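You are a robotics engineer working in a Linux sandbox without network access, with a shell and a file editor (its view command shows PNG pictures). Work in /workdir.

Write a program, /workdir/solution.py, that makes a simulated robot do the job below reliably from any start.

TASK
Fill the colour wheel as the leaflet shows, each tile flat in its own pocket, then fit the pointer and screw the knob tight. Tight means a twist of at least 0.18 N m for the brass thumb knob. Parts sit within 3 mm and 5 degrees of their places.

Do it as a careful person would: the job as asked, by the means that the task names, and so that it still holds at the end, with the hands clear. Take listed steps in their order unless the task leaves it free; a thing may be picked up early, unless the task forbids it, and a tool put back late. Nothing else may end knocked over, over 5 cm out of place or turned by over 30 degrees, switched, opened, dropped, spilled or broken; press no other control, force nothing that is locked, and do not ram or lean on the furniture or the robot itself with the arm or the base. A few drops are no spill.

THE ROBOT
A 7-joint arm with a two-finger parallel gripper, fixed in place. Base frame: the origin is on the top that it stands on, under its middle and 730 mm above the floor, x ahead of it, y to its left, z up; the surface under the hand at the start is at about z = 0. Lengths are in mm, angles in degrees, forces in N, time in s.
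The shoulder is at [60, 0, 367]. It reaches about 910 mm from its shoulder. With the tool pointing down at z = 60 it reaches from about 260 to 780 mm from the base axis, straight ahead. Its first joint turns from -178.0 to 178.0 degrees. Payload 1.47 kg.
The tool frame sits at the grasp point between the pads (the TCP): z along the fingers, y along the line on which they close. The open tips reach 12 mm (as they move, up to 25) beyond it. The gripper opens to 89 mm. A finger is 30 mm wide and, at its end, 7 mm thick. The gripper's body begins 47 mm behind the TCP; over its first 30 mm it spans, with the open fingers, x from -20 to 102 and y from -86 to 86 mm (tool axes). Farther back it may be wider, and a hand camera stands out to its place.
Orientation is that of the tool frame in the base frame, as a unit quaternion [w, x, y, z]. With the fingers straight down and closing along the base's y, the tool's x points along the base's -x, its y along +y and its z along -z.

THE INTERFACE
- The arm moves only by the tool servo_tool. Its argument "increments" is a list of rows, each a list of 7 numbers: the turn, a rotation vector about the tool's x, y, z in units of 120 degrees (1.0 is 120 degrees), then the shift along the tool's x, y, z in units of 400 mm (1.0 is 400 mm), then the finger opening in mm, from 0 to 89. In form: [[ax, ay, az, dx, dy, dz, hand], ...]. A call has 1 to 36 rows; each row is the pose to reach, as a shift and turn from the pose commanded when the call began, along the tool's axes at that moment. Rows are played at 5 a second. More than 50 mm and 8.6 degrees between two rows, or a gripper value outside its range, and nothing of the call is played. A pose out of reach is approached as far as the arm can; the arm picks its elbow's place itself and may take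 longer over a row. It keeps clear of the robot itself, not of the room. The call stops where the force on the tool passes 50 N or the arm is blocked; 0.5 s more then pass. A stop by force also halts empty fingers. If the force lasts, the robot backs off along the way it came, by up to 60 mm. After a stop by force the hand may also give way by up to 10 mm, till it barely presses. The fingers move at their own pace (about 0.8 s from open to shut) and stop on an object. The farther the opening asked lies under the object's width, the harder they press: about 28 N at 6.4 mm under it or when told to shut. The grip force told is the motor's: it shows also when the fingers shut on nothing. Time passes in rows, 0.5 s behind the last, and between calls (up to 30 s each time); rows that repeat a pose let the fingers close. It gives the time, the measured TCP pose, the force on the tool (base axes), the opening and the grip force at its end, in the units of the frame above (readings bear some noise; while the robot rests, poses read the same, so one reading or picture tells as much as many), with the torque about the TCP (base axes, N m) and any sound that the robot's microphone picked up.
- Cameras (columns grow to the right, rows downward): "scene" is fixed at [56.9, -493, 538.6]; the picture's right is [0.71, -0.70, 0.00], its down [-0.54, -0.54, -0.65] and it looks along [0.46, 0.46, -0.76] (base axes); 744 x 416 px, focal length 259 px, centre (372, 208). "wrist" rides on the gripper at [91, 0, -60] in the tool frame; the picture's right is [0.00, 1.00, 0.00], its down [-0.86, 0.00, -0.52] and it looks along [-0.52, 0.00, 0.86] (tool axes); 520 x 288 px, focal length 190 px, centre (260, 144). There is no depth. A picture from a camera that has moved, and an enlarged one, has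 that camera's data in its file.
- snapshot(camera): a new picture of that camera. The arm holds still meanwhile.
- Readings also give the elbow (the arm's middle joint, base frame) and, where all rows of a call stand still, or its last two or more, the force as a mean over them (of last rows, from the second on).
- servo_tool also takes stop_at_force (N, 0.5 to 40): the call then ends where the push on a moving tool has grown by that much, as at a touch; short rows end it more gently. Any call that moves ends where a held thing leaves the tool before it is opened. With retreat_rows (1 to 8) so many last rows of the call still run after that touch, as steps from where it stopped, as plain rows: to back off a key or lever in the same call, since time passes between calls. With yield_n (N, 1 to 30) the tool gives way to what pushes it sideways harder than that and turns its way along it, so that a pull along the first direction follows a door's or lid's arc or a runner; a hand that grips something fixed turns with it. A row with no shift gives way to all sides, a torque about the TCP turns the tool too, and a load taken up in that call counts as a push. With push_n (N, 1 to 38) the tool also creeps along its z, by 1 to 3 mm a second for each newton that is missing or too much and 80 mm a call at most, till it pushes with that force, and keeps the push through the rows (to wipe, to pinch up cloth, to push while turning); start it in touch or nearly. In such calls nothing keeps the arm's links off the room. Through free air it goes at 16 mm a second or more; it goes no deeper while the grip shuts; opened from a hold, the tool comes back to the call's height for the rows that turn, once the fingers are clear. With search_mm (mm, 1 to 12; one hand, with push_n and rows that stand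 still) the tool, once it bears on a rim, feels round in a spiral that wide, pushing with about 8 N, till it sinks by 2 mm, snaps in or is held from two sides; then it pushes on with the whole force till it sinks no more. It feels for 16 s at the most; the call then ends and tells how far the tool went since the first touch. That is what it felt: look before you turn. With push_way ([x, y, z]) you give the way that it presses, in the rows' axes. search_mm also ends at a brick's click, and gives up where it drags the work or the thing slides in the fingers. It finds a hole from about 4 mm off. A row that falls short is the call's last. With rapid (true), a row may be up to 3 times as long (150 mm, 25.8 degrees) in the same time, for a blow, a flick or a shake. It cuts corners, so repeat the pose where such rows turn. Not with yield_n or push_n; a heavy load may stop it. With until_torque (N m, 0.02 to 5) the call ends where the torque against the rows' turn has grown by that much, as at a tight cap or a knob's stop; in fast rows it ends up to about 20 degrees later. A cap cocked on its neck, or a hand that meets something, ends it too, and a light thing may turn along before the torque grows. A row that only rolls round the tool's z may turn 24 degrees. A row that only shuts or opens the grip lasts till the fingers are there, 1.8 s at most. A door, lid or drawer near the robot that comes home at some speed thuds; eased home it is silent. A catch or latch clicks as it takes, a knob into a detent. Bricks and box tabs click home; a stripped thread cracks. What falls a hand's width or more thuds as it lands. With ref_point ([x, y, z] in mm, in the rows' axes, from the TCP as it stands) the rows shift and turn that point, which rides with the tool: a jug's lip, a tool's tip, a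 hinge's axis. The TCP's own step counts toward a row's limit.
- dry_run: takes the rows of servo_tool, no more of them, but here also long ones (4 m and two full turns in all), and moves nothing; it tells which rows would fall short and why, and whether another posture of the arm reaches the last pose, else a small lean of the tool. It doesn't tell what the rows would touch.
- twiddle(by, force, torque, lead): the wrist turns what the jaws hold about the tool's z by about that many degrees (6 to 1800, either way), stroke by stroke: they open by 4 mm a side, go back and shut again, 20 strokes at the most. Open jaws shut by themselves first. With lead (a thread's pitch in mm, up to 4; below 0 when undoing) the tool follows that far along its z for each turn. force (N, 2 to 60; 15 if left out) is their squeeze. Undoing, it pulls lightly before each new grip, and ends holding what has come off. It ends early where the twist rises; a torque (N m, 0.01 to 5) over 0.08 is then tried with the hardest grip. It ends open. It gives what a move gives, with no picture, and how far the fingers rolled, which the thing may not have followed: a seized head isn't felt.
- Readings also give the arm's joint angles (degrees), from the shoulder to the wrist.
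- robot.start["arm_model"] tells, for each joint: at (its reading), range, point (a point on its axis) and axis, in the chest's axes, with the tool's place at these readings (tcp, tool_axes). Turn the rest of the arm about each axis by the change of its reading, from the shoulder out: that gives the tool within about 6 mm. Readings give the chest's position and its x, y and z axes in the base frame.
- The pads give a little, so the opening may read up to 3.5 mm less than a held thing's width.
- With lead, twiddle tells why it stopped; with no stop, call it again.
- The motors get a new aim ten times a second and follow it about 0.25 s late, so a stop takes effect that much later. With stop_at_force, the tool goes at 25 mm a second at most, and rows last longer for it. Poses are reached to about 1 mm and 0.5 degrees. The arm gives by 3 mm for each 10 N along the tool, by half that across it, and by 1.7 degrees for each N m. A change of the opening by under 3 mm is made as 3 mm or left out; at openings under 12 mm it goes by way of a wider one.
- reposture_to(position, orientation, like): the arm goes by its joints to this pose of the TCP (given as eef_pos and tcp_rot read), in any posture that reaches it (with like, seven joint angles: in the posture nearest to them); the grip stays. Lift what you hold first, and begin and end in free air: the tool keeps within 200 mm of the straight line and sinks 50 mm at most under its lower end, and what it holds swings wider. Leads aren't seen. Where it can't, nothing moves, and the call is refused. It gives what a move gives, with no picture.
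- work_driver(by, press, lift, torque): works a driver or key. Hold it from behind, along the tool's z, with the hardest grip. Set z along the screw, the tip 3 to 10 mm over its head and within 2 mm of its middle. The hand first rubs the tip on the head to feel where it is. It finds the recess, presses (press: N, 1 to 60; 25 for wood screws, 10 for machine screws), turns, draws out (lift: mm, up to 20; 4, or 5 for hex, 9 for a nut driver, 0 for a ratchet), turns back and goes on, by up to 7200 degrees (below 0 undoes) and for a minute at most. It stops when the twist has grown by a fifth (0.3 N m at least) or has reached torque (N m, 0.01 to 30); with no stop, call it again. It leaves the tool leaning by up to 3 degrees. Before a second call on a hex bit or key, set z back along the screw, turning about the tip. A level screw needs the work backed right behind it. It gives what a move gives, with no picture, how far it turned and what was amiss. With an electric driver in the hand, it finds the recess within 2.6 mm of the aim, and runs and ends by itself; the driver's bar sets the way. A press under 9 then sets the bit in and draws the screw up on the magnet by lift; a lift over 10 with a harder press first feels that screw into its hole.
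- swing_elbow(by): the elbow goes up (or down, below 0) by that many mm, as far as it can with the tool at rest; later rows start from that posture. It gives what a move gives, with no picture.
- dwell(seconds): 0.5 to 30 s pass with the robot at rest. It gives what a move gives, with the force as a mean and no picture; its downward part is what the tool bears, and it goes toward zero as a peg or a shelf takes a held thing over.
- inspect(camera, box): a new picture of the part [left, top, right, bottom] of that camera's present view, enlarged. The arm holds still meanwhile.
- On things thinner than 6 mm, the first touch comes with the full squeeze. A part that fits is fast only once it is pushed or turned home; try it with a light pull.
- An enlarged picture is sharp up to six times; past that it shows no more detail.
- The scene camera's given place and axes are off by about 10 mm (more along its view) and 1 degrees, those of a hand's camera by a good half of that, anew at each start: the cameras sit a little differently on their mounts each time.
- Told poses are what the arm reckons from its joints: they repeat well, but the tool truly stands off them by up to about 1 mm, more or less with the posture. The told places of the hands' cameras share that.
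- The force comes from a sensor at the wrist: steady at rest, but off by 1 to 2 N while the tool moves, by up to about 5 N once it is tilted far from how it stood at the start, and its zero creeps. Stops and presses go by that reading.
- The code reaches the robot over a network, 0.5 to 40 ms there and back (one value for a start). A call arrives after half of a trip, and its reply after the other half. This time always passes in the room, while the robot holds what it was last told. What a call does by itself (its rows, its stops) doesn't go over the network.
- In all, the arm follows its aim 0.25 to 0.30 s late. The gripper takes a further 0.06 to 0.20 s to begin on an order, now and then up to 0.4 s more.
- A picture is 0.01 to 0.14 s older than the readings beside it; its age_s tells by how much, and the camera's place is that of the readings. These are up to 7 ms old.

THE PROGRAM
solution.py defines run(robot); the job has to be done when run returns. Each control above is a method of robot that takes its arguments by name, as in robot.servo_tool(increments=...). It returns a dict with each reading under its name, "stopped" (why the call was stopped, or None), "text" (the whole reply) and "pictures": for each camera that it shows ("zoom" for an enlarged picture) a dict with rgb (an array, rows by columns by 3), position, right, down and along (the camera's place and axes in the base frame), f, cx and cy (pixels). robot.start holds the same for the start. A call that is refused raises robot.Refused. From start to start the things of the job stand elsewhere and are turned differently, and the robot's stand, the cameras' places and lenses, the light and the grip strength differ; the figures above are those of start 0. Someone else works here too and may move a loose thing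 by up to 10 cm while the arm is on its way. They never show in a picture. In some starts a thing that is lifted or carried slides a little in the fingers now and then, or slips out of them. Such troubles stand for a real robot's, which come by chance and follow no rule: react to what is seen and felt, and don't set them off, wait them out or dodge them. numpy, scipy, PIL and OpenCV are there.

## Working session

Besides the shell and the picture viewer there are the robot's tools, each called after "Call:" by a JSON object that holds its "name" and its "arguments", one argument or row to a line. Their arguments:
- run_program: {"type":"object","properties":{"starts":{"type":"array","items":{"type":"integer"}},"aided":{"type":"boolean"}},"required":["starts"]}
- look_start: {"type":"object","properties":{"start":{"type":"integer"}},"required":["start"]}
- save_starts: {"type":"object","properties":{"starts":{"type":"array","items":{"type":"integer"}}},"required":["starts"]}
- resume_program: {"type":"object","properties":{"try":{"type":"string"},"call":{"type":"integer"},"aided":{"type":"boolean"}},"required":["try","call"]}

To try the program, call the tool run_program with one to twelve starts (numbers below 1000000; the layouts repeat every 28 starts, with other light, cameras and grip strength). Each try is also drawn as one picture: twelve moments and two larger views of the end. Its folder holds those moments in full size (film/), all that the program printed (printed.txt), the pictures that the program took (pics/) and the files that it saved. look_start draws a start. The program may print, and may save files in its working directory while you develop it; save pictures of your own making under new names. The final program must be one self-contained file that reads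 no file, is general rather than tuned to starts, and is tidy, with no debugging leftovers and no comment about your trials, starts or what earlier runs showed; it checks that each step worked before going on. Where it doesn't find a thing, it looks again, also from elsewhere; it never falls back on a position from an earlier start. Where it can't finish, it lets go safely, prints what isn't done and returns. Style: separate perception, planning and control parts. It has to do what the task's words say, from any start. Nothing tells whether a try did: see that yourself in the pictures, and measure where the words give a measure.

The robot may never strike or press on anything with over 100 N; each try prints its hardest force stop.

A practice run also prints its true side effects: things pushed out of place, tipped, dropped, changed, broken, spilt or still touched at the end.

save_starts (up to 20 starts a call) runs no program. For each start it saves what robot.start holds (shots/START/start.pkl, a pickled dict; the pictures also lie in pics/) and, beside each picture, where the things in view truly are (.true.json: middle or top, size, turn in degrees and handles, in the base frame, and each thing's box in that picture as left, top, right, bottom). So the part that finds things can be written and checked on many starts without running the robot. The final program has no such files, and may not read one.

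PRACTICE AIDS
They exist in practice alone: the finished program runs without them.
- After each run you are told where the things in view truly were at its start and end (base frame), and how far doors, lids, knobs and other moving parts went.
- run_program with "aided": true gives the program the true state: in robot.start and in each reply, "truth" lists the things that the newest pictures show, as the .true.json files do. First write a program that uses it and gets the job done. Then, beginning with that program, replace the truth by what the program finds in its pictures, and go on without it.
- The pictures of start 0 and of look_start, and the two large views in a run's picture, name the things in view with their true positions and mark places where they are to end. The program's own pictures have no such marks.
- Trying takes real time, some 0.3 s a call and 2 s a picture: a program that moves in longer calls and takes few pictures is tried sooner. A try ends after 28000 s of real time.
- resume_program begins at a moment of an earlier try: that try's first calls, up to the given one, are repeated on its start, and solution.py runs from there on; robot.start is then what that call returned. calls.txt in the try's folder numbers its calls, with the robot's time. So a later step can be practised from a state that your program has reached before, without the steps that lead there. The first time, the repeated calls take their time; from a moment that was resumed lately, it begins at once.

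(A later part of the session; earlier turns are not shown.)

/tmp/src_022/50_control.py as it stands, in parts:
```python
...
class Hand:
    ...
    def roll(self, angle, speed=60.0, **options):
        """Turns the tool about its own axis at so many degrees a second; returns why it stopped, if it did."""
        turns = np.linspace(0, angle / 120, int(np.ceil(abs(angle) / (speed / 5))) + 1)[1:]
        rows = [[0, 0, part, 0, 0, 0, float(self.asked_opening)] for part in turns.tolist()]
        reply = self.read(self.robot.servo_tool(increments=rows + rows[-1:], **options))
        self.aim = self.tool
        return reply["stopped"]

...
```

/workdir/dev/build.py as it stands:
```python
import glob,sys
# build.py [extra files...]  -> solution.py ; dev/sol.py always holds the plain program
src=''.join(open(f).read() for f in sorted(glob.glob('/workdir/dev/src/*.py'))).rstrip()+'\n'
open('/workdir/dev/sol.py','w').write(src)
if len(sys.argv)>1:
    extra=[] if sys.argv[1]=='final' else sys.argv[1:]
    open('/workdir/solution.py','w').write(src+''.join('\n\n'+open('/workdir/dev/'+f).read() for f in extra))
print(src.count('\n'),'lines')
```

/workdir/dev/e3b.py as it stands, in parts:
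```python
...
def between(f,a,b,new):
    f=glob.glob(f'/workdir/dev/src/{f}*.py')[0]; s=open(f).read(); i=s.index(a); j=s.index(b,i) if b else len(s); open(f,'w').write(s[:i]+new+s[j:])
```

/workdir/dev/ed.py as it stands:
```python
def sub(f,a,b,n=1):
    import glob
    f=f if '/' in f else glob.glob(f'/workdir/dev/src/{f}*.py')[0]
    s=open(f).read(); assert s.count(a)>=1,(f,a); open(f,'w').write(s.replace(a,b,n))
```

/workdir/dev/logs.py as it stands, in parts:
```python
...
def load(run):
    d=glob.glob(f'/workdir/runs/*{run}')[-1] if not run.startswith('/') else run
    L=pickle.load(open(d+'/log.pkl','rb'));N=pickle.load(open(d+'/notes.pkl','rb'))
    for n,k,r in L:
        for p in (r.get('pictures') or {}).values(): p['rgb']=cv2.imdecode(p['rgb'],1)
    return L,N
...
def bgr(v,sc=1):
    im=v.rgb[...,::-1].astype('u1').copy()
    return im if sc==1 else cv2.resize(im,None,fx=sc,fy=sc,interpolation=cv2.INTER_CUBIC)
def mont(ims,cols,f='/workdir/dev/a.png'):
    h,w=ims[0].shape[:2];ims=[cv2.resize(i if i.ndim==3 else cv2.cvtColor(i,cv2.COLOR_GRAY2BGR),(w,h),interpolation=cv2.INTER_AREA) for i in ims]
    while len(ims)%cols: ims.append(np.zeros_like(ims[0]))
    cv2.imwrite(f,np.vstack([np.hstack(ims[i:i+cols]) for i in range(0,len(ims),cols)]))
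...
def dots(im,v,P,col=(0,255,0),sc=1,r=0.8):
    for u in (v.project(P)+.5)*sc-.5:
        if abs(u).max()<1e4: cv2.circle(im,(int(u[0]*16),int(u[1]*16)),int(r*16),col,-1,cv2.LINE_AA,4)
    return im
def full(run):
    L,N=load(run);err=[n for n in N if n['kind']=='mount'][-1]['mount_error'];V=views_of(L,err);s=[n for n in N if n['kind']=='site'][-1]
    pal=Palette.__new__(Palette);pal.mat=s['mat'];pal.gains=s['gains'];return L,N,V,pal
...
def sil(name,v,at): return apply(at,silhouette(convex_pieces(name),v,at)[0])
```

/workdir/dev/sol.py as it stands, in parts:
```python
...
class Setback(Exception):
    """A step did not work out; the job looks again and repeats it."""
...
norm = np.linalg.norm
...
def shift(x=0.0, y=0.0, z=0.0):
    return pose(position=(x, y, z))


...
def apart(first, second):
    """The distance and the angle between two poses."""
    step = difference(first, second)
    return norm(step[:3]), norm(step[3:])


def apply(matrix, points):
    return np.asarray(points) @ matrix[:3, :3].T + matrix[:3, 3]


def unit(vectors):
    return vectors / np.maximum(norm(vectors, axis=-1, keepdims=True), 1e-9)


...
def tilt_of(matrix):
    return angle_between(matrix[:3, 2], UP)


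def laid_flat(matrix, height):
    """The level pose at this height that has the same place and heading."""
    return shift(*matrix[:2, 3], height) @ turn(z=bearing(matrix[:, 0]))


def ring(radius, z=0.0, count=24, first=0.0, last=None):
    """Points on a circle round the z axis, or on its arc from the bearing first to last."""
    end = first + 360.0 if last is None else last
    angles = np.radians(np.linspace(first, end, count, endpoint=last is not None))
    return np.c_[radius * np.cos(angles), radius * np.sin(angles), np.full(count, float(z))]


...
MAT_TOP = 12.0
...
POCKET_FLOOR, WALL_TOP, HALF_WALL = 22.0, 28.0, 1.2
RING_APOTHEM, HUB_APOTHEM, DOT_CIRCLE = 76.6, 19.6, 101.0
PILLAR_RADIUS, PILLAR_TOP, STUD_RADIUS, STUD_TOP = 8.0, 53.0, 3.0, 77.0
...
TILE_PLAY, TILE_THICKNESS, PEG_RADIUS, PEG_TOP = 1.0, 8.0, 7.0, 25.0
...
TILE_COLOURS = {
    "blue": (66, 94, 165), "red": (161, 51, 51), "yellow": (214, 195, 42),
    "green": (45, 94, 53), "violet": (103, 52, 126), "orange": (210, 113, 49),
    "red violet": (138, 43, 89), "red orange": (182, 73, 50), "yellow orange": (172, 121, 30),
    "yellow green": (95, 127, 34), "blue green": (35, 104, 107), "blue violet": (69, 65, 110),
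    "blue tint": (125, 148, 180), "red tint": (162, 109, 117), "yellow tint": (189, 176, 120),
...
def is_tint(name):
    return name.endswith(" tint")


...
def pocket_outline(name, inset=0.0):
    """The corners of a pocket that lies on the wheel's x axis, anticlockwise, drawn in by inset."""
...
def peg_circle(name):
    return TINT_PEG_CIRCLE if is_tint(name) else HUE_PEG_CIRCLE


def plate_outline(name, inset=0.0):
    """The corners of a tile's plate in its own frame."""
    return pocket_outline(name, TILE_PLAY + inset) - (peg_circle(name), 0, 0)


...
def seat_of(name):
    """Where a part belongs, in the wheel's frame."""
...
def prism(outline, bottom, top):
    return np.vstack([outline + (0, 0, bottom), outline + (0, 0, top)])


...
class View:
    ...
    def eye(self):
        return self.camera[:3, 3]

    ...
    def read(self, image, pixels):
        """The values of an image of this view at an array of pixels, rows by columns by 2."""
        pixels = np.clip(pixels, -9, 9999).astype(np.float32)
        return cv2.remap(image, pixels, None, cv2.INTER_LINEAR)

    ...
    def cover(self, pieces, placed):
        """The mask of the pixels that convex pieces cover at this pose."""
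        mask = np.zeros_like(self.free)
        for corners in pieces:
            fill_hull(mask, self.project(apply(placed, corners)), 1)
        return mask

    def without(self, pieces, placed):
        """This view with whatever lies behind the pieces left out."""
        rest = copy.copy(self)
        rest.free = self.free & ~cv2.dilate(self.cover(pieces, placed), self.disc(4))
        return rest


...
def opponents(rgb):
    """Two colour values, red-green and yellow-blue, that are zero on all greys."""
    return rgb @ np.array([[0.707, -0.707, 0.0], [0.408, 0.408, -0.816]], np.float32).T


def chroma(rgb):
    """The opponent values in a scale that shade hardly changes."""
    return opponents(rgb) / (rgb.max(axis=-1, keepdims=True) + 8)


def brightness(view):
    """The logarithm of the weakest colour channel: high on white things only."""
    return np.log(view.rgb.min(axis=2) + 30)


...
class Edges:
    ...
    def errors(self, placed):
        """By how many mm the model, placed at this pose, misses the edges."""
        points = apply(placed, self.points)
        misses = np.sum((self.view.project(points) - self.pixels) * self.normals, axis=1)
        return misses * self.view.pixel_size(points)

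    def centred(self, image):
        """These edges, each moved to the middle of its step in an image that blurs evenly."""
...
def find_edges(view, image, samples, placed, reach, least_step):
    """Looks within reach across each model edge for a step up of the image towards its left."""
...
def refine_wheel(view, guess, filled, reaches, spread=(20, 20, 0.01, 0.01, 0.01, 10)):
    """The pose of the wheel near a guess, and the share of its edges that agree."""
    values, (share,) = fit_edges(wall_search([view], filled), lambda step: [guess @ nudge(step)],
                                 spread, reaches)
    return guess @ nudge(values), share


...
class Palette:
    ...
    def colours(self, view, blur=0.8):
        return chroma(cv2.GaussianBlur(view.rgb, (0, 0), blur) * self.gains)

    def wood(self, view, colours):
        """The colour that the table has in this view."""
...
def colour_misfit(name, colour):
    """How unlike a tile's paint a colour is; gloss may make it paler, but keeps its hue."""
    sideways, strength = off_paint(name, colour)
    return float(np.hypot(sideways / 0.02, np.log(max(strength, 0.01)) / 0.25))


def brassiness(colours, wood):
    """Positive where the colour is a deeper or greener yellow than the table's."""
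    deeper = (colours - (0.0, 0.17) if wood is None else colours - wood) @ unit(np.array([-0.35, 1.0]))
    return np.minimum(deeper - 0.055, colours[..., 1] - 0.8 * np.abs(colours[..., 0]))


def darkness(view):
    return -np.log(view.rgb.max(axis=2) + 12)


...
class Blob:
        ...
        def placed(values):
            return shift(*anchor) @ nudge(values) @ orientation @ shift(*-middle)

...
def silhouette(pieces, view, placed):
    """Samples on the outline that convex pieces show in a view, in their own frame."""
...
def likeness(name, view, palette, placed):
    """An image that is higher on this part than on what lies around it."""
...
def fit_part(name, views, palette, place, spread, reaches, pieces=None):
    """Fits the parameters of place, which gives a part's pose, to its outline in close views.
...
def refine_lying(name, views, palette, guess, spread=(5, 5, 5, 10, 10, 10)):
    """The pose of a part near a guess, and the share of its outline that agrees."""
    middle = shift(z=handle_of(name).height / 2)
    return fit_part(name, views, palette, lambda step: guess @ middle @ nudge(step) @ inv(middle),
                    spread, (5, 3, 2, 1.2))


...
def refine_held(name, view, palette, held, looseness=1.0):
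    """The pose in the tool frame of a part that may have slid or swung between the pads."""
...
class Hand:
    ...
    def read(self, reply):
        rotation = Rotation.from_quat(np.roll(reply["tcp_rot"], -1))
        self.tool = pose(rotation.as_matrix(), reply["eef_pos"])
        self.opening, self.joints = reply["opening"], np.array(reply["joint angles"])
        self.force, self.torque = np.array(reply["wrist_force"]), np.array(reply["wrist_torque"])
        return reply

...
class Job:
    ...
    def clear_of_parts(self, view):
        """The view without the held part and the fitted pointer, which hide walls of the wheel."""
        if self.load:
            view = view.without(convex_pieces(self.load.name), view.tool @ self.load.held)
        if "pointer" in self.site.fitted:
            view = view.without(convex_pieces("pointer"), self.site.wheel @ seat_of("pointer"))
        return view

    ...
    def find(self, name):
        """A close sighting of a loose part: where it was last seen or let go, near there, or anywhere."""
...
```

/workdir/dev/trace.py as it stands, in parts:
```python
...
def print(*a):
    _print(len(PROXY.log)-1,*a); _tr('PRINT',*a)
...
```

```bash
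cd /workdir/dev; cat > t71.py <<'E'
from logs import *
rows=pickle.load(open('touch2.pkl','rb'))
R=[r for r in rows if r['pr'] and r['first']]
def fin(r): return r['v'][2]-sum(s for s in r['pr'] if s>1.8)
ok=[r for r in R if r['only'] and r['off'] is not None and norm(r['off'][:2])<1.4];bad=[r for r in R if not any(r is q for q in ok)]
for t in (0,1):
    Q=[r for r in ok if is_tint(r['name'])==t];print(t,len(Q),'h0',np.histogram([r['v'][2] for r in Q],np.arange(2.5,8,.5))[0],'final',np.percentile([fin(r) for r in Q],(0,10,50,90,95,100)),'n press',np.bincount([len(r['pr']) for r in Q]))
for r in bad: print(r['run'][-2:],r['c'],r['name'],r['pitch'],'h %.1f'%r['v'][2],r['pr'],r['only'],r['off'][:2].round(1) if r['off'] is not None else None)
print('multi ok');
for r in ok:
    if len(r['pr'])>1: print(r['run'][-2:],r['c'],r['name'],r['pitch'],'h %.1f'%r['v'][2],r['pr'])
E
python t71.py
```

```text
0 79 h0 [10 17 27 16  7  1  1  0  0  0] final [-2.38 -0.68  0.23  1.45  1.74  1.96] n press [ 0 58 11  7  3]
1 9 h0 [0 0 2 0 3 2 2 0 0 0] final [0.26 0.95 1.65 1.93 2.17 2.41] n press [0 8 0 1]
58 443 orange tint 0.0 h 6.2 [2.8, 1.7, 0.0, 0.1] False [-0.3 -0.2]
60 66 red 0.0 h 3.1 [0.9, 1.8, 1.5, 0.4] False [-0.1  0.4]
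63 365 red tint 0.0 h 6.4 [1.8, 1.0, 1.9, 0.1] False [0.1 0.6]
65 39 blue 0.0 h 3.2 [0.2, 1.2, 3.1] True None
65 65 red 0.0 h 4.1 [3.2] True None
65 130 green 0.0 h 4.0 [2.7] True None
65 152 violet 0.0 h 3.0 [3.8] True None
66 399 red tint 0.0 h 6.1 [3.5, 1.1, 0.0, 0.1] False [0.1 0.5]
71 103 green 15.0 h 3.3 [1.1, 1.6, 1.1, 0.2] False [ 3.2 -1.2]
72 43 blue 0.0 h 2.8 [3.6] True None
72 85 yellow 0.0 h 3.8 [4.3] True None
72 118 green 15.0 h 5.3 [1.8, 2.3, 0.2, 1.8] False None
72 159 violet 15.0 h 3.7 [3.0] True None
72 205 red violet 15.0 h 3.4 [1.7, 2.7] True None
72 289 yellow green 0.0 h 2.9 [3.5] True None
72 313 blue green 15.0 h 5.4 [0.4, 0.4, 0.3, 3.9] True None
72 341 blue violet 0.0 h 3.3 [4.2] True None
72 412 red tint 0.0 h 6.0 [2.3, 1.0, 1.1, 0.2] False None
74 38 blue 0.0 h 3.7 [0.3, 0.4, 0.4, 3.7] True None
74 67 red 0.0 h 2.6 [3.4] True None
74 131 green 0.0 h 3.7 [3.8] True None
74 175 orange 0.0 h 3.9 [3.8] True None
74 299 blue green 0.0 h 3.3 [3.9] True None
74 321 blue violet 15.0 h 3.6 [0.4, 3.7] True None
75 107 green 15.0 h 4.7 [2.8] True [ 3.1 -0.8]
77 113 green 15.0 h 4.7 [1.2, 1.6, -0.3, 0.1] False [ 0.  -0.4]
77 286 blue green 0.0 h 4.0 [1.6, 0.1, 0.4, 0.0] False [ 0.1 -0.6]
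77 325 blue green 0.0 h 4.0 [2.5] False [ 0.1 -0.6]
77 353 blue green 15.0 h 4.3 [0.4, 0.4, 4.0] False [ 0.1 -0.6]
79 289 blue green 15.0 h 5.8 [3.1, 0.3, -0.1, 0.1] False [-0.2 -0.4]
83 60 red 0.0 h 2.5 [3.4] True None
83 83 yellow 0.0 h 4.8 [3.5] True None
83 122 green 0.0 h 3.1 [4.3] True None
83 144 violet 0.0 h 3.6 [3.3] True None
83 169 orange 15.0 h 3.0 [3.9] True None
83 253 yellow orange 0.0 h 3.2 [3.2] True None
83 295 blue green 15.0 h 2.8 [0.6, -0.1, 0.3, 0.3] False None
83 374 blue green 15.0 h 5.2 [0.2, 0.2, 2.3, 0.1] False None
83 417 blue violet 15.0 h 3.7 [0.4, 0.1, 0.1, 4.2] True None
83 447 blue tint 15.0 h 6.4 [0.1, 2.1, 2.6] True None
83 473 red tint 15.0 h 5.8 [1.9, 1.8, 0.5, 0.3] False None
83 517 yellow tint 15.0 h 5.0 [3.8] True None
multi ok
58 271 blue green 0.0 h 2.9 [1.2, 2.6]
60 40 blue 0.0 h 3.6 [0.4, 1.4, 3.8]
60 100 yellow 15.0 h 4.5 [1.5, 0.9, 0.2, 3.9]
61 40 blue 0.0 h 2.8 [0.2, 4.0]
61 106 green 15.0 h 4.1 [1.6, 2.4]
61 130 violet 0.0 h 3.0 [1.0, 3.0]
66 310 blue green 15.0 h 4.9 [0.5, 0.3, 4.5]
67 123 yellow 0.0 h 3.0 [0.6, 0.1, 5.4]
69 40 blue 0.0 h 3.4 [0.1, 0.5, 3.8]
70 300 blue violet 15.0 h 4.0 [0.5, 4.8]
77 41 blue 0.0 h 3.1 [1.8, 0.3, 0.8, 2.7]
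77 152 violet 15.0 h 5.2 [2.6, 1.9]
77 461 red tint 0.0 h 5.0 [1.9, 0.1, 2.0]
78 280 blue green 15.0 h 4.3 [0.3, 0.6, 4.1]
79 131 violet 15.0 h 3.9 [1.8, 2.9]
79 181 red violet 15.0 h 3.7 [1.5, 2.5]
81 43 blue 0.0 h 3.7 [0.5, 3.1]
81 68 red 0.0 h 3.7 [0.0, 0.0, 0.5, 4.6]
81 118 green 15.0 h 3.8 [0.4, 0.3, 4.5]
81 276 blue green 15.0 h 4.8 [0.3, 0.4, 4.9]
93 110 green 15.0 h 4.8 [2.2, 2.8]
93 305 blue violet 15.0 h 4.4 [0.5, 4.2]
```

```bash
cd /workdir/dev; cp -r src src_bak30; cat ed.py e3b.py | head -40; grep -n "TILE_THICKNESS\|TILE_PLAY\|brightness(" src/*.py
```

```text
def sub(f,a,b,n=1):
    import glob
    f=f if '/' in f else glob.glob(f'/workdir/dev/src/{f}*.py')[0]
    s=open(f).read(); assert s.count(a)>=1,(f,a); open(f,'w').write(s.replace(a,b,n))
import glob
def between(f,a,b,new):
    f=glob.glob(f'/workdir/dev/src/{f}*.py')[0]; s=open(f).read(); i=s.index(a); j=s.index(b,i) if b else len(s); open(f,'w').write(s[:i]+new+s[j:])
src/20_kit.py:16:TILE_PLAY, TILE_THICKNESS, PEG_RADIUS, PEG_TOP = 1.0, 8.0, 7.0, 25.0
src/20_kit.py:74:    return pocket_outline(name, TILE_PLAY + inset) - (peg_circle(name), 0, 0)
src/20_kit.py:121:    return [prism(plate_outline(name), 0.3, TILE_THICKNESS - 0.3),
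src/20_kit.py:122:            prism(ring(PEG_RADIUS - 0.3, count=16), TILE_THICKNESS, PEG_TOP - 0.5)]
src/30_perception.py:92:def brightness(view):
src/32_wheel.py:19:    images = [brightness(view) for view in views]
src/32_wheel.py:41:    level = cv2.GaussianBlur(view.read(brightness(view), pixels), (0, 0), 1.0)
src/36_close.py:79:    face = plate_outline(name, 3.0) + (0, 0, TILE_THICKNESS * (facing < 90))
src/36_close.py:109:    flipped = part @ shift(z=TILE_THICKNESS) @ turn(x=180)
src/40_planning.py:129:    return [cylinder(placed, 22 + doubt, 0, TILE_THICKNESS), cylinder(placed, PEG_RADIUS + doubt, 0, PEG_TOP)]
src/40_planning.py:207:    outline = plate_outline(name) + (0, 0, TILE_THICKNESS / 2)
src/40_planning.py:211:                @ shift(z=-finger_tip(TILE_THICKNESS)))
src/40_planning.py:212:        yield Grip(tool, TILE_THICKNESS, skew + 13 - depth, swing=(skew * np.sign(roll), 0, 0))
src/40_planning.py:216:        tool = (shift(middle, 0, TILE_THICKNESS / 2) @ turn(z=spin + roll) @ turn(y=pitch)
src/45_site.py:39:        seats = [apply(self.wheel @ seat_of(other), (5, 0, TILE_THICKNESS)) for other in taken
```

```bash
cd /workdir/dev; cat > e80.py <<'E'
from ed import sub
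from e3b import between
sub('20','RING_APOTHEM, HUB_APOTHEM, DOT_CIRCLE = 76.6, 19.6, 101.0','RING_APOTHEM, HUB_APOTHEM, DOT_CIRCLE = 76.85, 19.6, 101.0')
sub('20','''TILE_PLAY, TILE_THICKNESS, PEG_RADIUS, PEG_TOP = 1.0, 8.0, 7.0, 25.0
HUE_PEG_CIRCLE, TINT_PEG_CIRCLE = 95.5, 45.0
''','''TILE_THICKNESS, PEG_RADIUS, PEG_TOP = 8.0, 7.0, 25.0
HUE_PEG_CIRCLE, TINT_PEG_CIRCLE = 95.5, 45.0
HUE_GAP, TINT_GAP = 1.0, 0.78       # between a plate and the tops of the walls round it
PLAY_MIDDLE = -0.2                  # where along x a tile has the same play both ways
PLATE_EDGES = (1.3, 8.6)            # the heights at which a plate's rounded edges show
''')
sub('20','''    return pocket_outline(name, TILE_PLAY + inset) - (peg_circle(name), 0, 0)
''','''    return pocket_outline(name, (TINT_GAP if is_tint(name) else HUE_GAP) + inset) - (peg_circle(name), 0, 0)
''')
sub('20','shift(peg_circle(name), 0, POCKET_FLOOR)','shift(peg_circle(name) + PLAY_MIDDLE, 0, POCKET_FLOOR)')
sub('20','''def convex_pieces(name):''','''def blunted(outline):
    """An outline with a millimetre cut off each corner."""
    return np.hstack([outline + unit(np.roll(outline, way, axis=0) - outline) for way in (1, -1)]).reshape(-1, 3)


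def convex_pieces(name):''')
sub('20','prism(plate_outline(name), 0.3, TILE_THICKNESS - 0.3),','prism(blunted(plate_outline(name)), *PLATE_EDGES),')
sub('30','''def brightness(view):
    """The logarithm of the weakest colour channel: high on white things only."""
    return np.log(view.rgb.min(axis=2) + 30)
''','''def whiteness(view):
    """The weakest colour channel, which is high on white things only."""
    return view.rgb.min(axis=2) + 30
''')
sub('32','images = [brightness(view) for view in views]','images = [whiteness(view) / whiteness(view).mean() for view in views]')
sub('32','view.read(brightness(view), pixels)','view.read(np.log(whiteness(view)), pixels)')
E
PYTHONPATH=. python e80.py; cd ..; python dev/build.py; cd dev; cat > t72.py <<'E'
import sol
from logs import *
rng=np.random.default_rng(0);out=[]
def masked(v,wheel,fitted,mode):
    if mode>=1: v=v.without([prism(ring(PILLAR_RADIUS),WALL_TOP,PILLAR_TOP),prism(ring(STUD_RADIUS),PILLAR_TOP,STUD_TOP)]+[apply(seat_of(n),convex_pieces(n)[1]) for n in fitted if n in TILE_COLOURS],wheel)
    if mode>=2: v=v.without([apply(seat_of(n),prism(plate_outline(n,1.5),8,8.6)) for n in fitted if n in TILE_COLOURS],wheel) if 0 else v
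    return v
for run in sys.argv[1:]:
    L,N,V,pal=full(run)
    for w in N:
        if w['kind']!='wheel' or w['call'] not in V: continue
        H=[h for h in N if h['call']==w['call'] and h['kind']=='held'];S=[h for h in N if h['call']==w['call'] and h['kind']=='seated']
        v=V[w['call']]
        if not H or v.eye[2]>200 or apart(w['pose'],w['guess'])[0]>3: continue
        if len(w['fitted'])<9: continue
        v=v.without(convex_pieces(H[-1]['name']),H[-1]['pose']);row=[]
        a=rng.uniform(0,6.3);moved=shift(*rng.uniform(12,100)*np.array([np.cos(a),np.sin(a)]))@w['guess']
        for mode in (0,1):
            for g in (w['guess'],moved):
                try: p,s=refine_wheel(masked(v,g,w['fitted'],mode),g,w['fitted'],(7,4,2,1.2),(5,5,.5,.2,.2,3))
                except Exception: s=0
                row.append(s)
        out.append([w['share']]+row)
        if row[2]<.62: print(run,w['call'],H[-1]['name'],np.round(out[-1],2))
A=np.array(out);print(len(A));print(np.percentile(A,(0,5,50,95,100),axis=0))
E
time python t72.py 030_start72 030_start74 030_start83 030_start75 030_start77 027_start58
```

```text
2064 lines
152
[[0.4  0.38 0.07 0.62 0.07]
 [0.43 0.44 0.1  0.65 0.1 ]
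 [0.74 0.79 0.17 0.82 0.16]
 [0.95 0.96 0.26 0.97 0.25]
 [0.97 0.98 0.63 0.99 0.36]]
real	0m50.078s
user	0m48.909s
sys	0m2.400s
```

```bash
cd /workdir/dev; cat > e81.py <<'E'
from ed import sub
from e3b import between
between('60','    def clear_of_parts(','    def find(self','''    def clear_of_parts(self, view):
        """The view without the held part and what stands up from the wheel, which hide its walls."""
        if self.load:
            view = view.without(convex_pieces(self.load.name), view.tool @ self.load.held)
        upright = [prism(ring(PILLAR_RADIUS), WALL_TOP, PILLAR_TOP), prism(ring(STUD_RADIUS), PILLAR_TOP, STUD_TOP)]
        for name in self.site.fitted:
            upright += [apply(seat_of(name), piece) for piece in convex_pieces(name)[name in TILE_COLOURS:]]
        return view.without(upright, self.site.wheel)

    def track_wheel(self, view, reaches):
        """The wheel's pose as this close view has it, or None if it is not where it was."""
        wheel, share = refine_wheel(self.clear_of_parts(view), self.site.wheel, self.site.fitted,
                                    reaches, (5, 5, 0.5, 0.2, 0.2, 3))
        if share < 0.5:
            return None
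        self.site.wheel = laid_flat(wheel, MAT_TOP)
        return wheel

''')
sub('60','''        return laid_flat(part, part[2, 3]) if tilt_of(part) < (3 if name in TILE_COLOURS else 7) else part
''','''        return settled(name, part)
''')
sub('36','''def refine_seated(''','''def settled(name, placed):
    """A measured pose, made level if it nearly is, and a tile set on the mat or the table that it nearly touches."""
    if tilt_of(placed) > (3 if name in TILE_COLOURS else 7):
        return placed
    tops = [top for top in (0.0, MAT_TOP) if name in TILE_COLOURS and abs(placed[2, 3] - top) < 2.5]
    return laid_flat(placed, tops[0] if tops else placed[2, 3])


def refine_seated(''')
sub('60','else (3, 3, 0.3, 0.3, 0.3, 4)','else (3, 3, 0.2, 0.3, 0.3, 4)')
E
PYTHONPATH=. python e81.py; cd ..; python dev/build.py; cd dev; grep -n "measure orange tint\|PRINT" ../runs/030_start83/trace.txt | tail -32 | cut -c1-150; grep inspect ../runs/030_start83/calls.txt | awk '$1>560 && $1<600' | cut -c1-60
```

```text
2073 lines
357:613 t1070 PRINT setback: the outline of the orange tint is unclear
358:619 t1082 measure orange tint 2 [858.27 281.19   8.96] yaw -132.46 tilt 18.29 0.42
359:621 t1090 measure orange tint 3 [857.93 280.91   9.15] yaw -132.16 tilt 19.43 0.45
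360:623 t1096 measure orange tint 4 [857.99 280.91   9.46] yaw -132.25 tilt 19.57 0.45
361:623 t1096 PRINT setback: the outline of the orange tint is unclear
362:629 t1108 measure orange tint 2 [857.94 280.81   8.64] yaw -132.09 tilt 20.01 0.46
363:631 t1114 measure orange tint 3 [858.15 281.01   8.96] yaw -132.25 tilt 18.91 0.43
364:633 t1123 measure orange tint 4 [857.98 280.82   9.26] yaw -132.30 tilt 19.43 0.44
365:633 t1123 PRINT setback: the outline of the orange tint is unclear
366:639 t1137 measure orange tint 2 [857.97 280.79   9.64] yaw -132.29 tilt 19.58 0.45
367:641 t1146 measure orange tint 3 [857.97 280.72   8.98] yaw -132.40 tilt 19.97 0.43
368:643 t1150 measure orange tint 4 [858.19 280.92   9.04] yaw -132.50 tilt 19.20 0.43
369:643 t1150 PRINT setback: the outline of the orange tint is unclear
370:649 t1164 measure orange tint 2 [857.87 280.94   9.31] yaw -132.06 tilt 20.46 0.48
371:651 t1169 measure orange tint 3 [857.8  280.93   9.64] yaw -132.07 tilt 19.88 0.46
372:653 t1178 measure orange tint 4 [857.91 280.78   9.38] yaw -132.22 tilt 19.94 0.47
373:653 t1178 PRINT setback: the outline of the orange tint is unclear
374:659 t1191 measure orange tint 2 [858.13 281.25   9.76] yaw -132.26 tilt 17.65 0.42
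375:661 t1199 measure orange tint 3 [857.94 281.18   9.38] yaw -132.02 tilt 19.11 0.45
376:663 t1205 measure orange tint 4 [857.95 281.1    9.72] yaw -132.12 tilt 19.11 0.45
377:663 t1205 PRINT setback: the outline of the orange tint is unclear
378:669 t1219 measure orange tint 2 [857.71 280.8    8.41] yaw -132.19 tilt 20.28 0.44
379:671 t1224 measure orange tint 3 [858.07 281.17   8.85] yaw -132.34 tilt 18.90 0.42
380:673 t1232 measure orange tint 4 [857.97 280.86   9.57] yaw -132.48 tilt 18.92 0.42
381:673 t1232 PRINT setback: the outline of the orange tint is unclear
382:679 t1245 measure orange tint 2 [857.85 280.83  10.14] yaw -132.24 tilt 18.72 0.44
383:681 t1254 measure orange tint 3 [857.86 280.59   9.05] yaw -132.37 tilt 19.70 0.44
384:683 t1259 measure orange tint 4 [857.96 280.82   9.01] yaw -132.44 tilt 19.26 0.43
385:683 t1259 PRINT setback: the outline of the orange tint is unclear
386:683 t1259 PRINT giving up: too many setbacks
387:686 t1267 PRINT not done: orange tint, pointer, knob, tightening
388:686 t1267 PRINT calls 687 real 1439 cpu 156
565 941.5 s inspect
567 945.8 s inspect
569 949.4 s inspect
571 956.2 s inspect
573 962.1 s inspect
577 972.2 s inspect
579 977.9 s inspect
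581 983.0 s inspect
583 990.0 s inspect
587 998.0 s inspect
589 1004.2 s inspect
591 1009.1 s inspect
593 1016.5 s inspect
597 1025.0 s inspect
599 1030.5 s inspect
```

```bash
cd /workdir/dev; cat > t73.py <<'E'
from logs import *
L,N,V,pal=full(sys.argv[1]);ims=[]
for c in map(int,sys.argv[2].split(',')):
    m=[n for n in N if n['kind'] in('measure','pre') and n['call']>=c][0];v=V[c];name=m['name'];P=m['pose']
    lk=likeness(name,v,pal,P);e=find_edges(v,lk,silhouette(convex_pieces(name),v,P),P,1.2,.08).centred(opponents(v.rgb*pal.gains))
    im=bgr(v);ims.append(im.copy());g=cv2.cvtColor(np.clip((lk+1.21)*210,0,255).astype('u1'),cv2.COLOR_GRAY2BGR)
    dots(g,v,sil(name,v,P),(0,0,255));dots(g,v,apply(P,e.points[np.abs(e.errors(P))<.6]),(0,255,0));ims.append(g)
    col=pal.colours(v);print(c,name,'paint',np.median(col[v.cover(convex_pieces(name),P)&v.free>0],0),'wood',pal.wood(v,col),'nominal',chroma(np.array(TILE_COLOURS[name],'f')))
    r=v.rgb*pal.gains;c2=chroma(cv2.GaussianBlur(r,(0,0),1));ims.append(np.clip(np.dstack([c2[...,1]*600,(c2[...,0]*1000),c2[...,0]*1000]),0,255).astype('u1'))
mont(ims,3)
E
python t73.py 030_start83 577,579,581,583
```

```text
577 orange tint paint [0.16 0.26] wood [0.15 0.31] nominal [0.14 0.25]
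579 orange tint paint [0.16 0.26] wood [0.15 0.31] nominal [0.14 0.25]
581 orange tint paint [0.17 0.27] wood [0.15 0.31] nominal [0.14 0.25]
583 orange tint paint [0.16 0.25] wood [0.15 0.31] nominal [0.14 0.25]
```

View /workdir/dev/a.png

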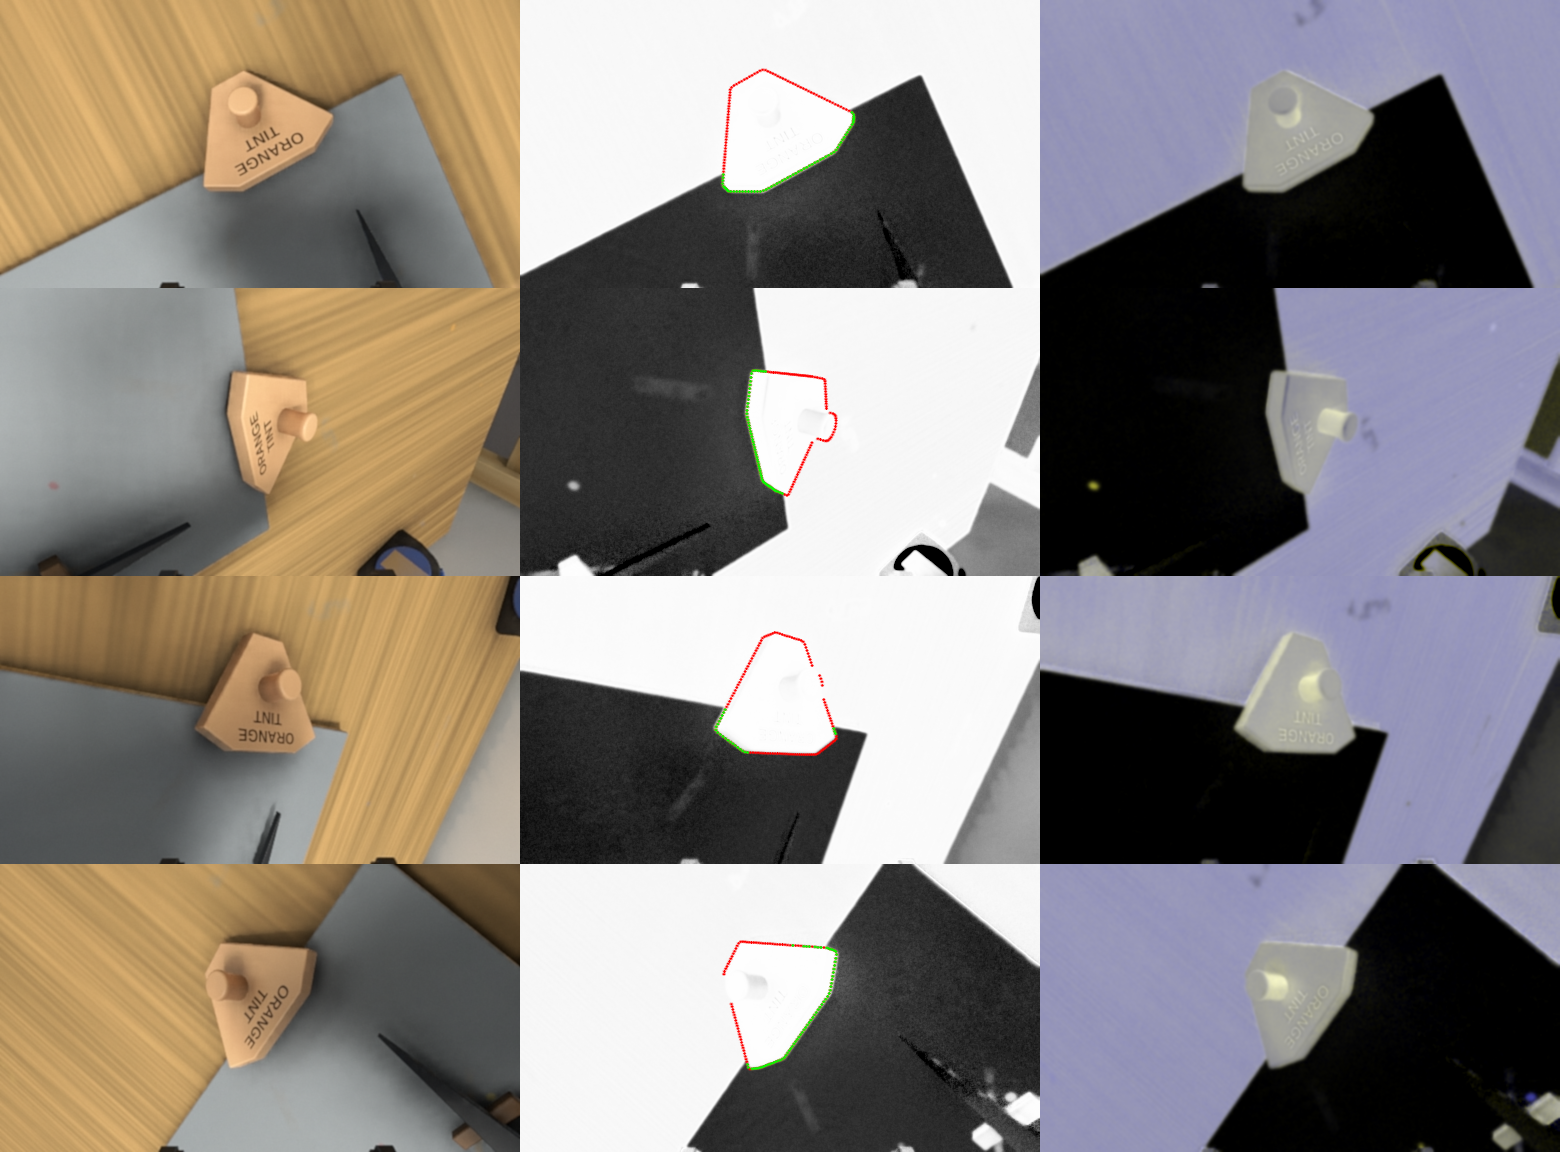

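```bash
cd /workdir/dev; cat > e82.py <<'E'
from ed import sub
sub('36','''    return -np.minimum(norm(colours - paint, axis=2) / min(norm(paint), 0.35), 1.1) ** 2
''','''    unlike = norm(colours - paint, axis=2) / min(norm(paint), 0.35)
    off_hue = np.abs(colours @ unit(paint[::-1] * (-1, 1))) / max(0.12 * norm(paint), 0.035)
    return -np.minimum(unlike ** 2 + 0.3 * np.minimum(off_hue, 1) ** 2, 1.2)
''')
E
cat > t74.py <<'E'
import sol
from logs import *
out={}
for run in sys.argv[2:]:
    L,N,V,pal=full(run)
    for n in N:
        if n.get('name') not in TILE_COLOURS: continue
        c=n['call'];name=n['name']
        try:
            if n['kind']=='measure': r=refine_lying(name,[V[i] for i in [i for i in V if i<=c][-2:]],pal,n['pose'])
            elif n['kind']=='pre': r=refine_lying(name,[V[c]],pal,n['guess'],(3,3,.2,.3,.3,4))
            elif n['kind']=='held': r=refine_held(name,V[c],pal,n['held'])
            elif n['kind']=='seated': r=refine_seated(name,V[c],pal,n['guess'])
        except Setback: continue
        out[run,c,n['kind'],name]=r
pickle.dump(out,open(sys.argv[1],'wb'))
E
export OMP_NUM_THREADS=1 OPENBLAS_NUM_THREADS=1; R1="030_start83 030_start73 030_start75"; R2="030_start77 027_start58 030_start79"
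python t74.py o1.pkl $R1 & python t74.py o2.pkl $R2; wait; PYTHONPATH=. python e82.py; (cd ..; python dev/build.py); python t74.py n1.pkl $R1 & python t74.py n2.pkl $R2; wait
cat > t75.py <<'E'
from logs import *
O,Nw=({**pickle.load(open(f'{a}1.pkl','rb')),**pickle.load(open(f'{a}2.pkl','rb'))} for a in 'on')
for kind in ('measure','pre','held','seated'):
    K=[k for k in O if k[2]==kind and k in Nw];A=np.array([(O[k][1],Nw[k][1],apart(O[k][0],Nw[k][0])[0]) for k in K]);print(kind,len(K),np.percentile(A,(0,3,10,50,97),axis=0).T)
    for k,a in zip(K,A):
        if a[1]<a[0]-.06 or a[1]<.6: print('  ',k,a)
E
python t75.py
```

```text
2075 lines
measure 160 [[0.35 0.41 0.44 1.   1.  ]
 [0.57 0.76 0.84 0.99 1.  ]
 [0.   0.01 0.01 0.11 1.42]]
   ('030_start83', 264, 'measure', 'yellow green') [0.96 0.88 1.37]
   ('030_start83', 434, 'measure', 'blue tint') [0.57 0.57 0.76]
   ('030_start77', 449, 'measure', 'red tint') [0.98 0.88 0.14]
pre 121 [[0.6  0.67 0.81 0.99 1.  ]
 [0.59 0.65 0.78 0.99 1.  ]
 [0.   0.   0.   0.02 0.16]]
   ('030_start83', 204, 'pre', 'red orange') [0.95 0.85 0.18]
   ('030_start83', 438, 'pre', 'blue tint') [0.6  0.59 0.01]
   ('030_start73', 98, 'pre', 'green') [0.98 0.85 0.3 ]
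   ('030_start75', 371, 'pre', 'red tint') [0.93 0.8  0.03]
   ('030_start77', 451, 'pre', 'red tint') [0.74 0.64 0.36]
   ('030_start79', 100, 'pre', 'green') [0.99 0.92 0.14]
   ('030_start79', 397, 'pre', 'red tint') [0.84 0.73 0.3 ]
held 235 [[0.6  0.72 0.79 0.92 1.  ]
 [0.59 0.71 0.78 0.92 1.  ]
 [0.   0.   0.01 0.03 0.14]]
   ('030_start75', 313, 'held', 'blue violet') [0.94 0.86 0.01]
   ('030_start77', 394, 'held', 'blue violet') [0.89 0.83 0.04]
   ('030_start77', 526, 'held', 'violet tint') [0.7  0.59 0.13]
   ('027_start58', 453, 'held', 'orange tint') [0.87 0.8  0.08]
   ('030_start79', 336, 'held', 'blue violet') [0.89 0.81 0.11]
   ('030_start79', 465, 'held', 'violet tint') [0.82 0.75 0.03]
   ('030_start79', 489, 'held', 'orange tint') [0.9  0.8  0.15]
seated 300 [[0.52 0.72 0.84 1.   1.  ]
 [0.57 0.67 0.86 1.   1.  ]
 [0.   0.01 0.01 0.06 0.58]]
   ('030_start83', 316, 'seated', 'blue green') [0.76 0.67 2.47]
   ('030_start73', 411, 'seated', 'orange tint') [0.92 0.85 0.13]
   ('030_start73', 427, 'seated', 'red tint') [0.99 0.89 0.57]
   ('030_start73', 588, 'seated', 'red tint') [0.57 0.57 0.13]
   ('030_start75', 469, 'seated', 'orange tint') [1.   0.85 0.24]
   ('030_start75', 486, 'seated', 'yellow tint') [1.   0.92 0.29]
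   ('030_start77', 336, 'seated', 'blue green') [0.78 0.7  2.45]
   ('030_start77', 558, 'seated', 'orange tint') [0.72 0.65 0.67]
   ('030_start77', 683, 'seated', 'blue tint') [0.6  0.6  0.05]
   ('027_start58', 385, 'seated', 'yellow tint') [0.78 0.61 1.47]
   ('027_start58', 460, 'seated', 'orange tint') [0.84 0.77 0.06]
   ('030_start79', 434, 'seated', 'yellow tint') [0.93 0.85 0.02]
```

```bash
cd /workdir/dev; cat > e83.py <<'E'
from e3b import between
between('36','def likeness(','def fit_part(','''def likeness(name, view, palette, placed):
    """An image that is higher on this part than on what lies around it."""
    if name == "pointer":
        return 0.6 * darkness(view)
    colours = palette.colours(view, blur=0.5)
    wood = palette.wood(view, colours)
    if name == "knob":
        return 4 * brassiness(colours, wood)
    inside = colours[view.cover(convex_pieces(name), placed) & view.free > 0]
    if len(inside) < 50:
        raise Setback(f"the {name} is out of sight")
    paint = np.median(inside, axis=0)
    if colour_misfit(name, paint) > 5:
        paint = chroma(np.array(TILE_COLOURS[name], np.float32))
    unlike = (norm(colours - paint, axis=2) / min(norm(paint), 0.35)) ** 2
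    if wood is not None and norm(wood - paint) < 0.15:
        unlike += 0.5 * np.maximum(1 - norm(colours - wood, axis=2) / max(norm(wood - paint), 0.03), 0)
    return -np.minimum(unlike, 1.2)


''')
E
export OMP_NUM_THREADS=1 OPENBLAS_NUM_THREADS=1; R1="030_start83 030_start73 030_start75"; R2="030_start77 027_start58 030_start79"
PYTHONPATH=. python e83.py; (cd ..; python dev/build.py); python t74.py n1.pkl $R1 & python t74.py n2.pkl $R2; wait; python t75.py; python t73.py 030_start83 432,434,438
```

```text
2077 lines
measure 160 [[0.35 0.41 0.44 1.   1.  ]
 [0.57 0.9  0.93 1.   1.  ]
 [0.   0.   0.   0.   1.67]]
   ('030_start83', 434, 'measure', 'blue tint') [0.57 0.57 0.01]
pre 121 [[0.6  0.67 0.81 0.99 1.  ]
 [0.6  0.67 0.81 0.99 1.  ]
 [0.   0.   0.   0.   0.01]]
held 235 [[0.6  0.72 0.79 0.92 1.  ]
 [0.6  0.72 0.78 0.91 1.  ]
 [0.   0.   0.   0.   0.06]]
   ('030_start75', 459, 'held', 'orange tint') [0.83 0.77 0.08]
seated 300 [[0.52 0.72 0.84 1.   1.  ]
 [0.52 0.71 0.84 1.   1.  ]
 [0.   0.   0.   0.   0.01]]
   ('030_start73', 588, 'seated', 'red tint') [0.57 0.58 0.02]
   ('030_start75', 620, 'seated', 'red tint') [0.52 0.52 0.  ]
   ('030_start77', 683, 'seated', 'blue tint') [0.6 0.6 0. ]
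   ('030_start77', 684, 'seated', 'red tint') [0.54 0.54 0.  ]
432 blue tint paint [-0.08 -0.08] wood [0.15 0.3 ] nominal [-0.09 -0.19]
434 blue tint paint [-0.08 -0.06] wood [0.14 0.3 ] nominal [-0.09 -0.19]
438 blue tint paint [-0.1 -0.2] wood [0.15 0.3 ] nominal [-0.09 -0.19]
```

View /workdir/dev/a.png

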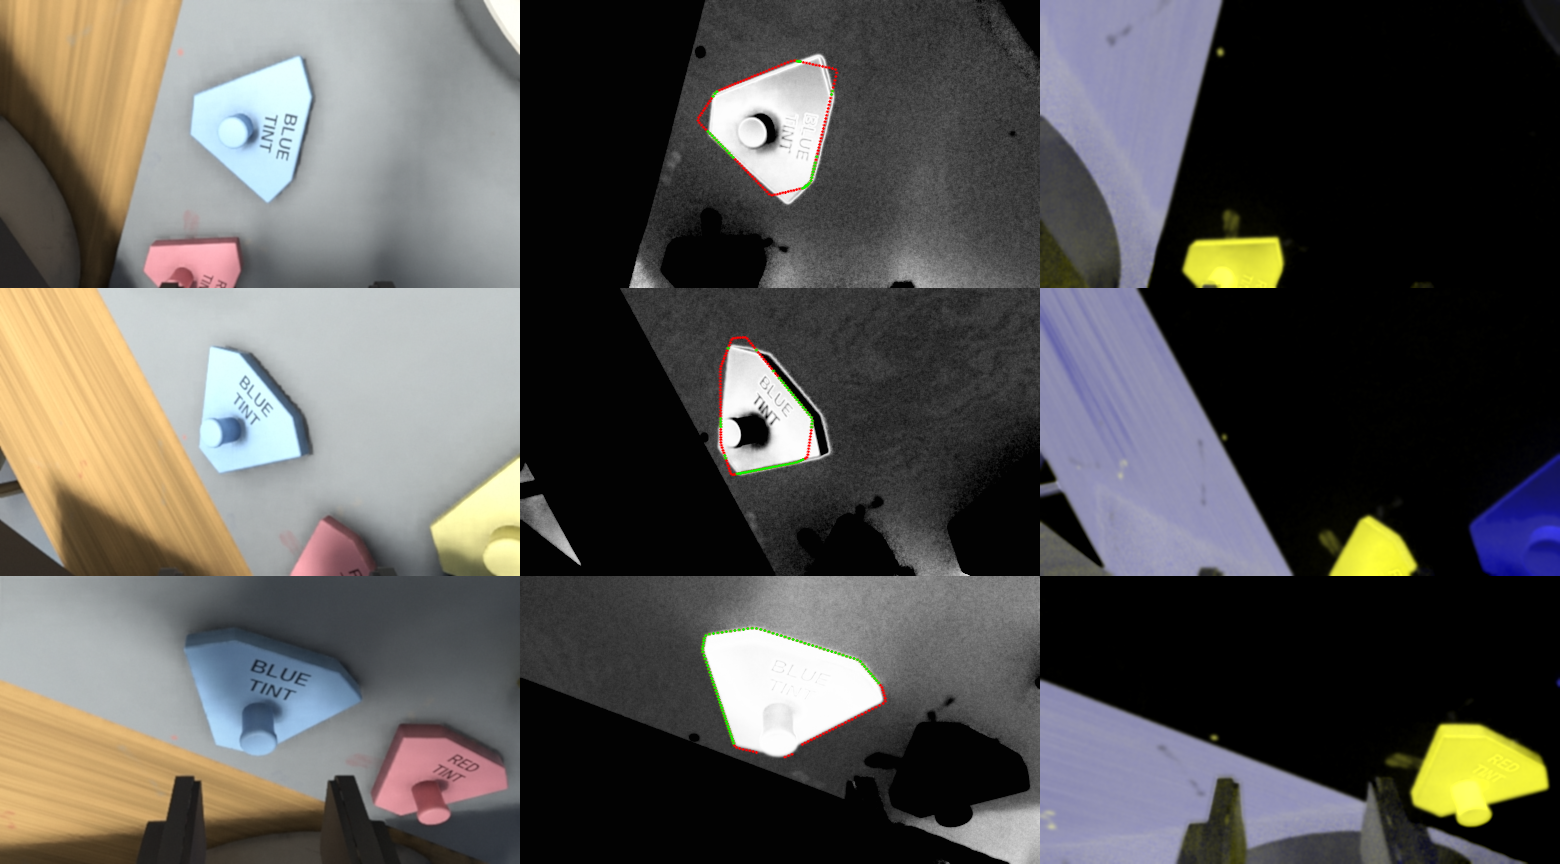

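```bash
cd /workdir/dev; cat > e84.py <<'E'
from e3b import between
between('36','    paint = np.median(inside, axis=0)','    if wood is not None and','''    usual, paint = chroma(np.array(TILE_COLOURS[name], np.float32)), np.median(inside, axis=0)
    if colour_misfit(name, paint) > 5:
        paint = usual
    shades = np.linspace(paint, usual, 4)
    unlike = (np.min([norm(colours - shade, axis=2) for shade in shades], axis=0) / min(norm(paint), 0.35)) ** 2
''')
E
export OMP_NUM_THREADS=1 OPENBLAS_NUM_THREADS=1; R1="030_start83 030_start73 030_start75"; R2="030_start77 027_start58 030_start79"; cp n1.pkl o1.pkl; cp n2.pkl o2.pkl
PYTHONPATH=. python e84.py; (cd ..; python dev/build.py); python t74.py n1.pkl $R1 & python t74.py n2.pkl $R2; wait; python t75.py; grep -A12 "^434 " ../runs/030_start83/trace.txt; python t73.py 030_start83 432,434,436,438
```

```text
2078 lines
measure 160 [[0.57 0.9  0.93 1.   1.  ]
 [0.68 0.9  0.93 1.   1.  ]
 [0.   0.   0.   0.02 0.22]]
pre 121 [[0.6  0.67 0.81 0.99 1.  ]
 [0.6  0.67 0.82 0.99 1.  ]
 [0.   0.   0.   0.   0.08]]
   ('030_start73', 294, 'pre', 'blue tint') [0.94 0.84 0.27]
held 235 [[0.6  0.72 0.78 0.91 1.  ]
 [0.61 0.72 0.78 0.91 1.  ]
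 [0.   0.   0.   0.01 0.09]]
   ('030_start75', 234, 'held', 'yellow orange') [0.91 0.7  0.02]
seated 300 [[0.52 0.71 0.84 1.   1.  ]
 [0.52 0.71 0.82 1.   1.  ]
 [0.   0.   0.   0.01 0.18]]
   ('030_start83', 524, 'seated', 'yellow tint') [0.91 0.79 0.53]
   ('030_start73', 588, 'seated', 'red tint') [0.58 0.57 0.11]
   ('030_start75', 620, 'seated', 'red tint') [0.52 0.52 0.  ]
   ('030_start77', 683, 'seated', 'blue tint') [0.6 0.6 0. ]
   ('030_start77', 684, 'seated', 'red tint') [0.54 0.54 0.  ]
   ('027_start58', 363, 'seated', 'red tint') [0.9  0.83 0.06]
434 t723 measure blue tint 2 [246.41 -24.51  16.74] yaw 86.71 tilt 11.03 0.55
436 t728 measure blue tint 3 [242.05 -15.88  15.29] yaw -33.04 tilt 0.17 0.97
436 t728  grip blue tint w 14.00 swing 0 pitch 15.00 [ -5. 185.  54.  -8.   2.  15.] [ 10. 430.  73.  84. -15.   2.]
438 t732  pre [ 0.01  0.56 -0.67  0.3  -0.13 -0.25] 0.91
440 t736  picked 14.10 [-0.1  0.1  0.3]
442 t742  held 1 [ 0.19 -0.24 -0.14 -0.02  0.05 -1.21] 0.84
442 t742  wheel [ 0.37 -0.51  0.74 -0.11  0.04  0.64] 0.81
445 t746  held 1 [ 0.04 -0.27 -0.07  0.01 -0.02  0.56] 0.88
445 t746  wheel [-0.24 -0.1   0.64 -0.03  0.14 -0.71] 0.66
447 t749  touch blue tint [ 0.77 -0.09  6.44  0.09 -0.06  0.06] 14.10
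449 t751  press 0.00 0.10
451 t755  press 0.80 2.10
453 t760  press 1.60 2.60
432 blue tint paint [-0.08 -0.08] wood [0.15 0.3 ] nominal [-0.09 -0.19]
434 blue tint paint [-0.08 -0.06] wood [0.14 0.3 ] nominal [-0.09 -0.19]
436 blue tint paint [-0.1  -0.18] wood [0.15 0.3 ] nominal [-0.09 -0.19]
438 blue tint paint [-0.1 -0.2] wood [0.15 0.3 ] nominal [-0.09 -0.19]
```

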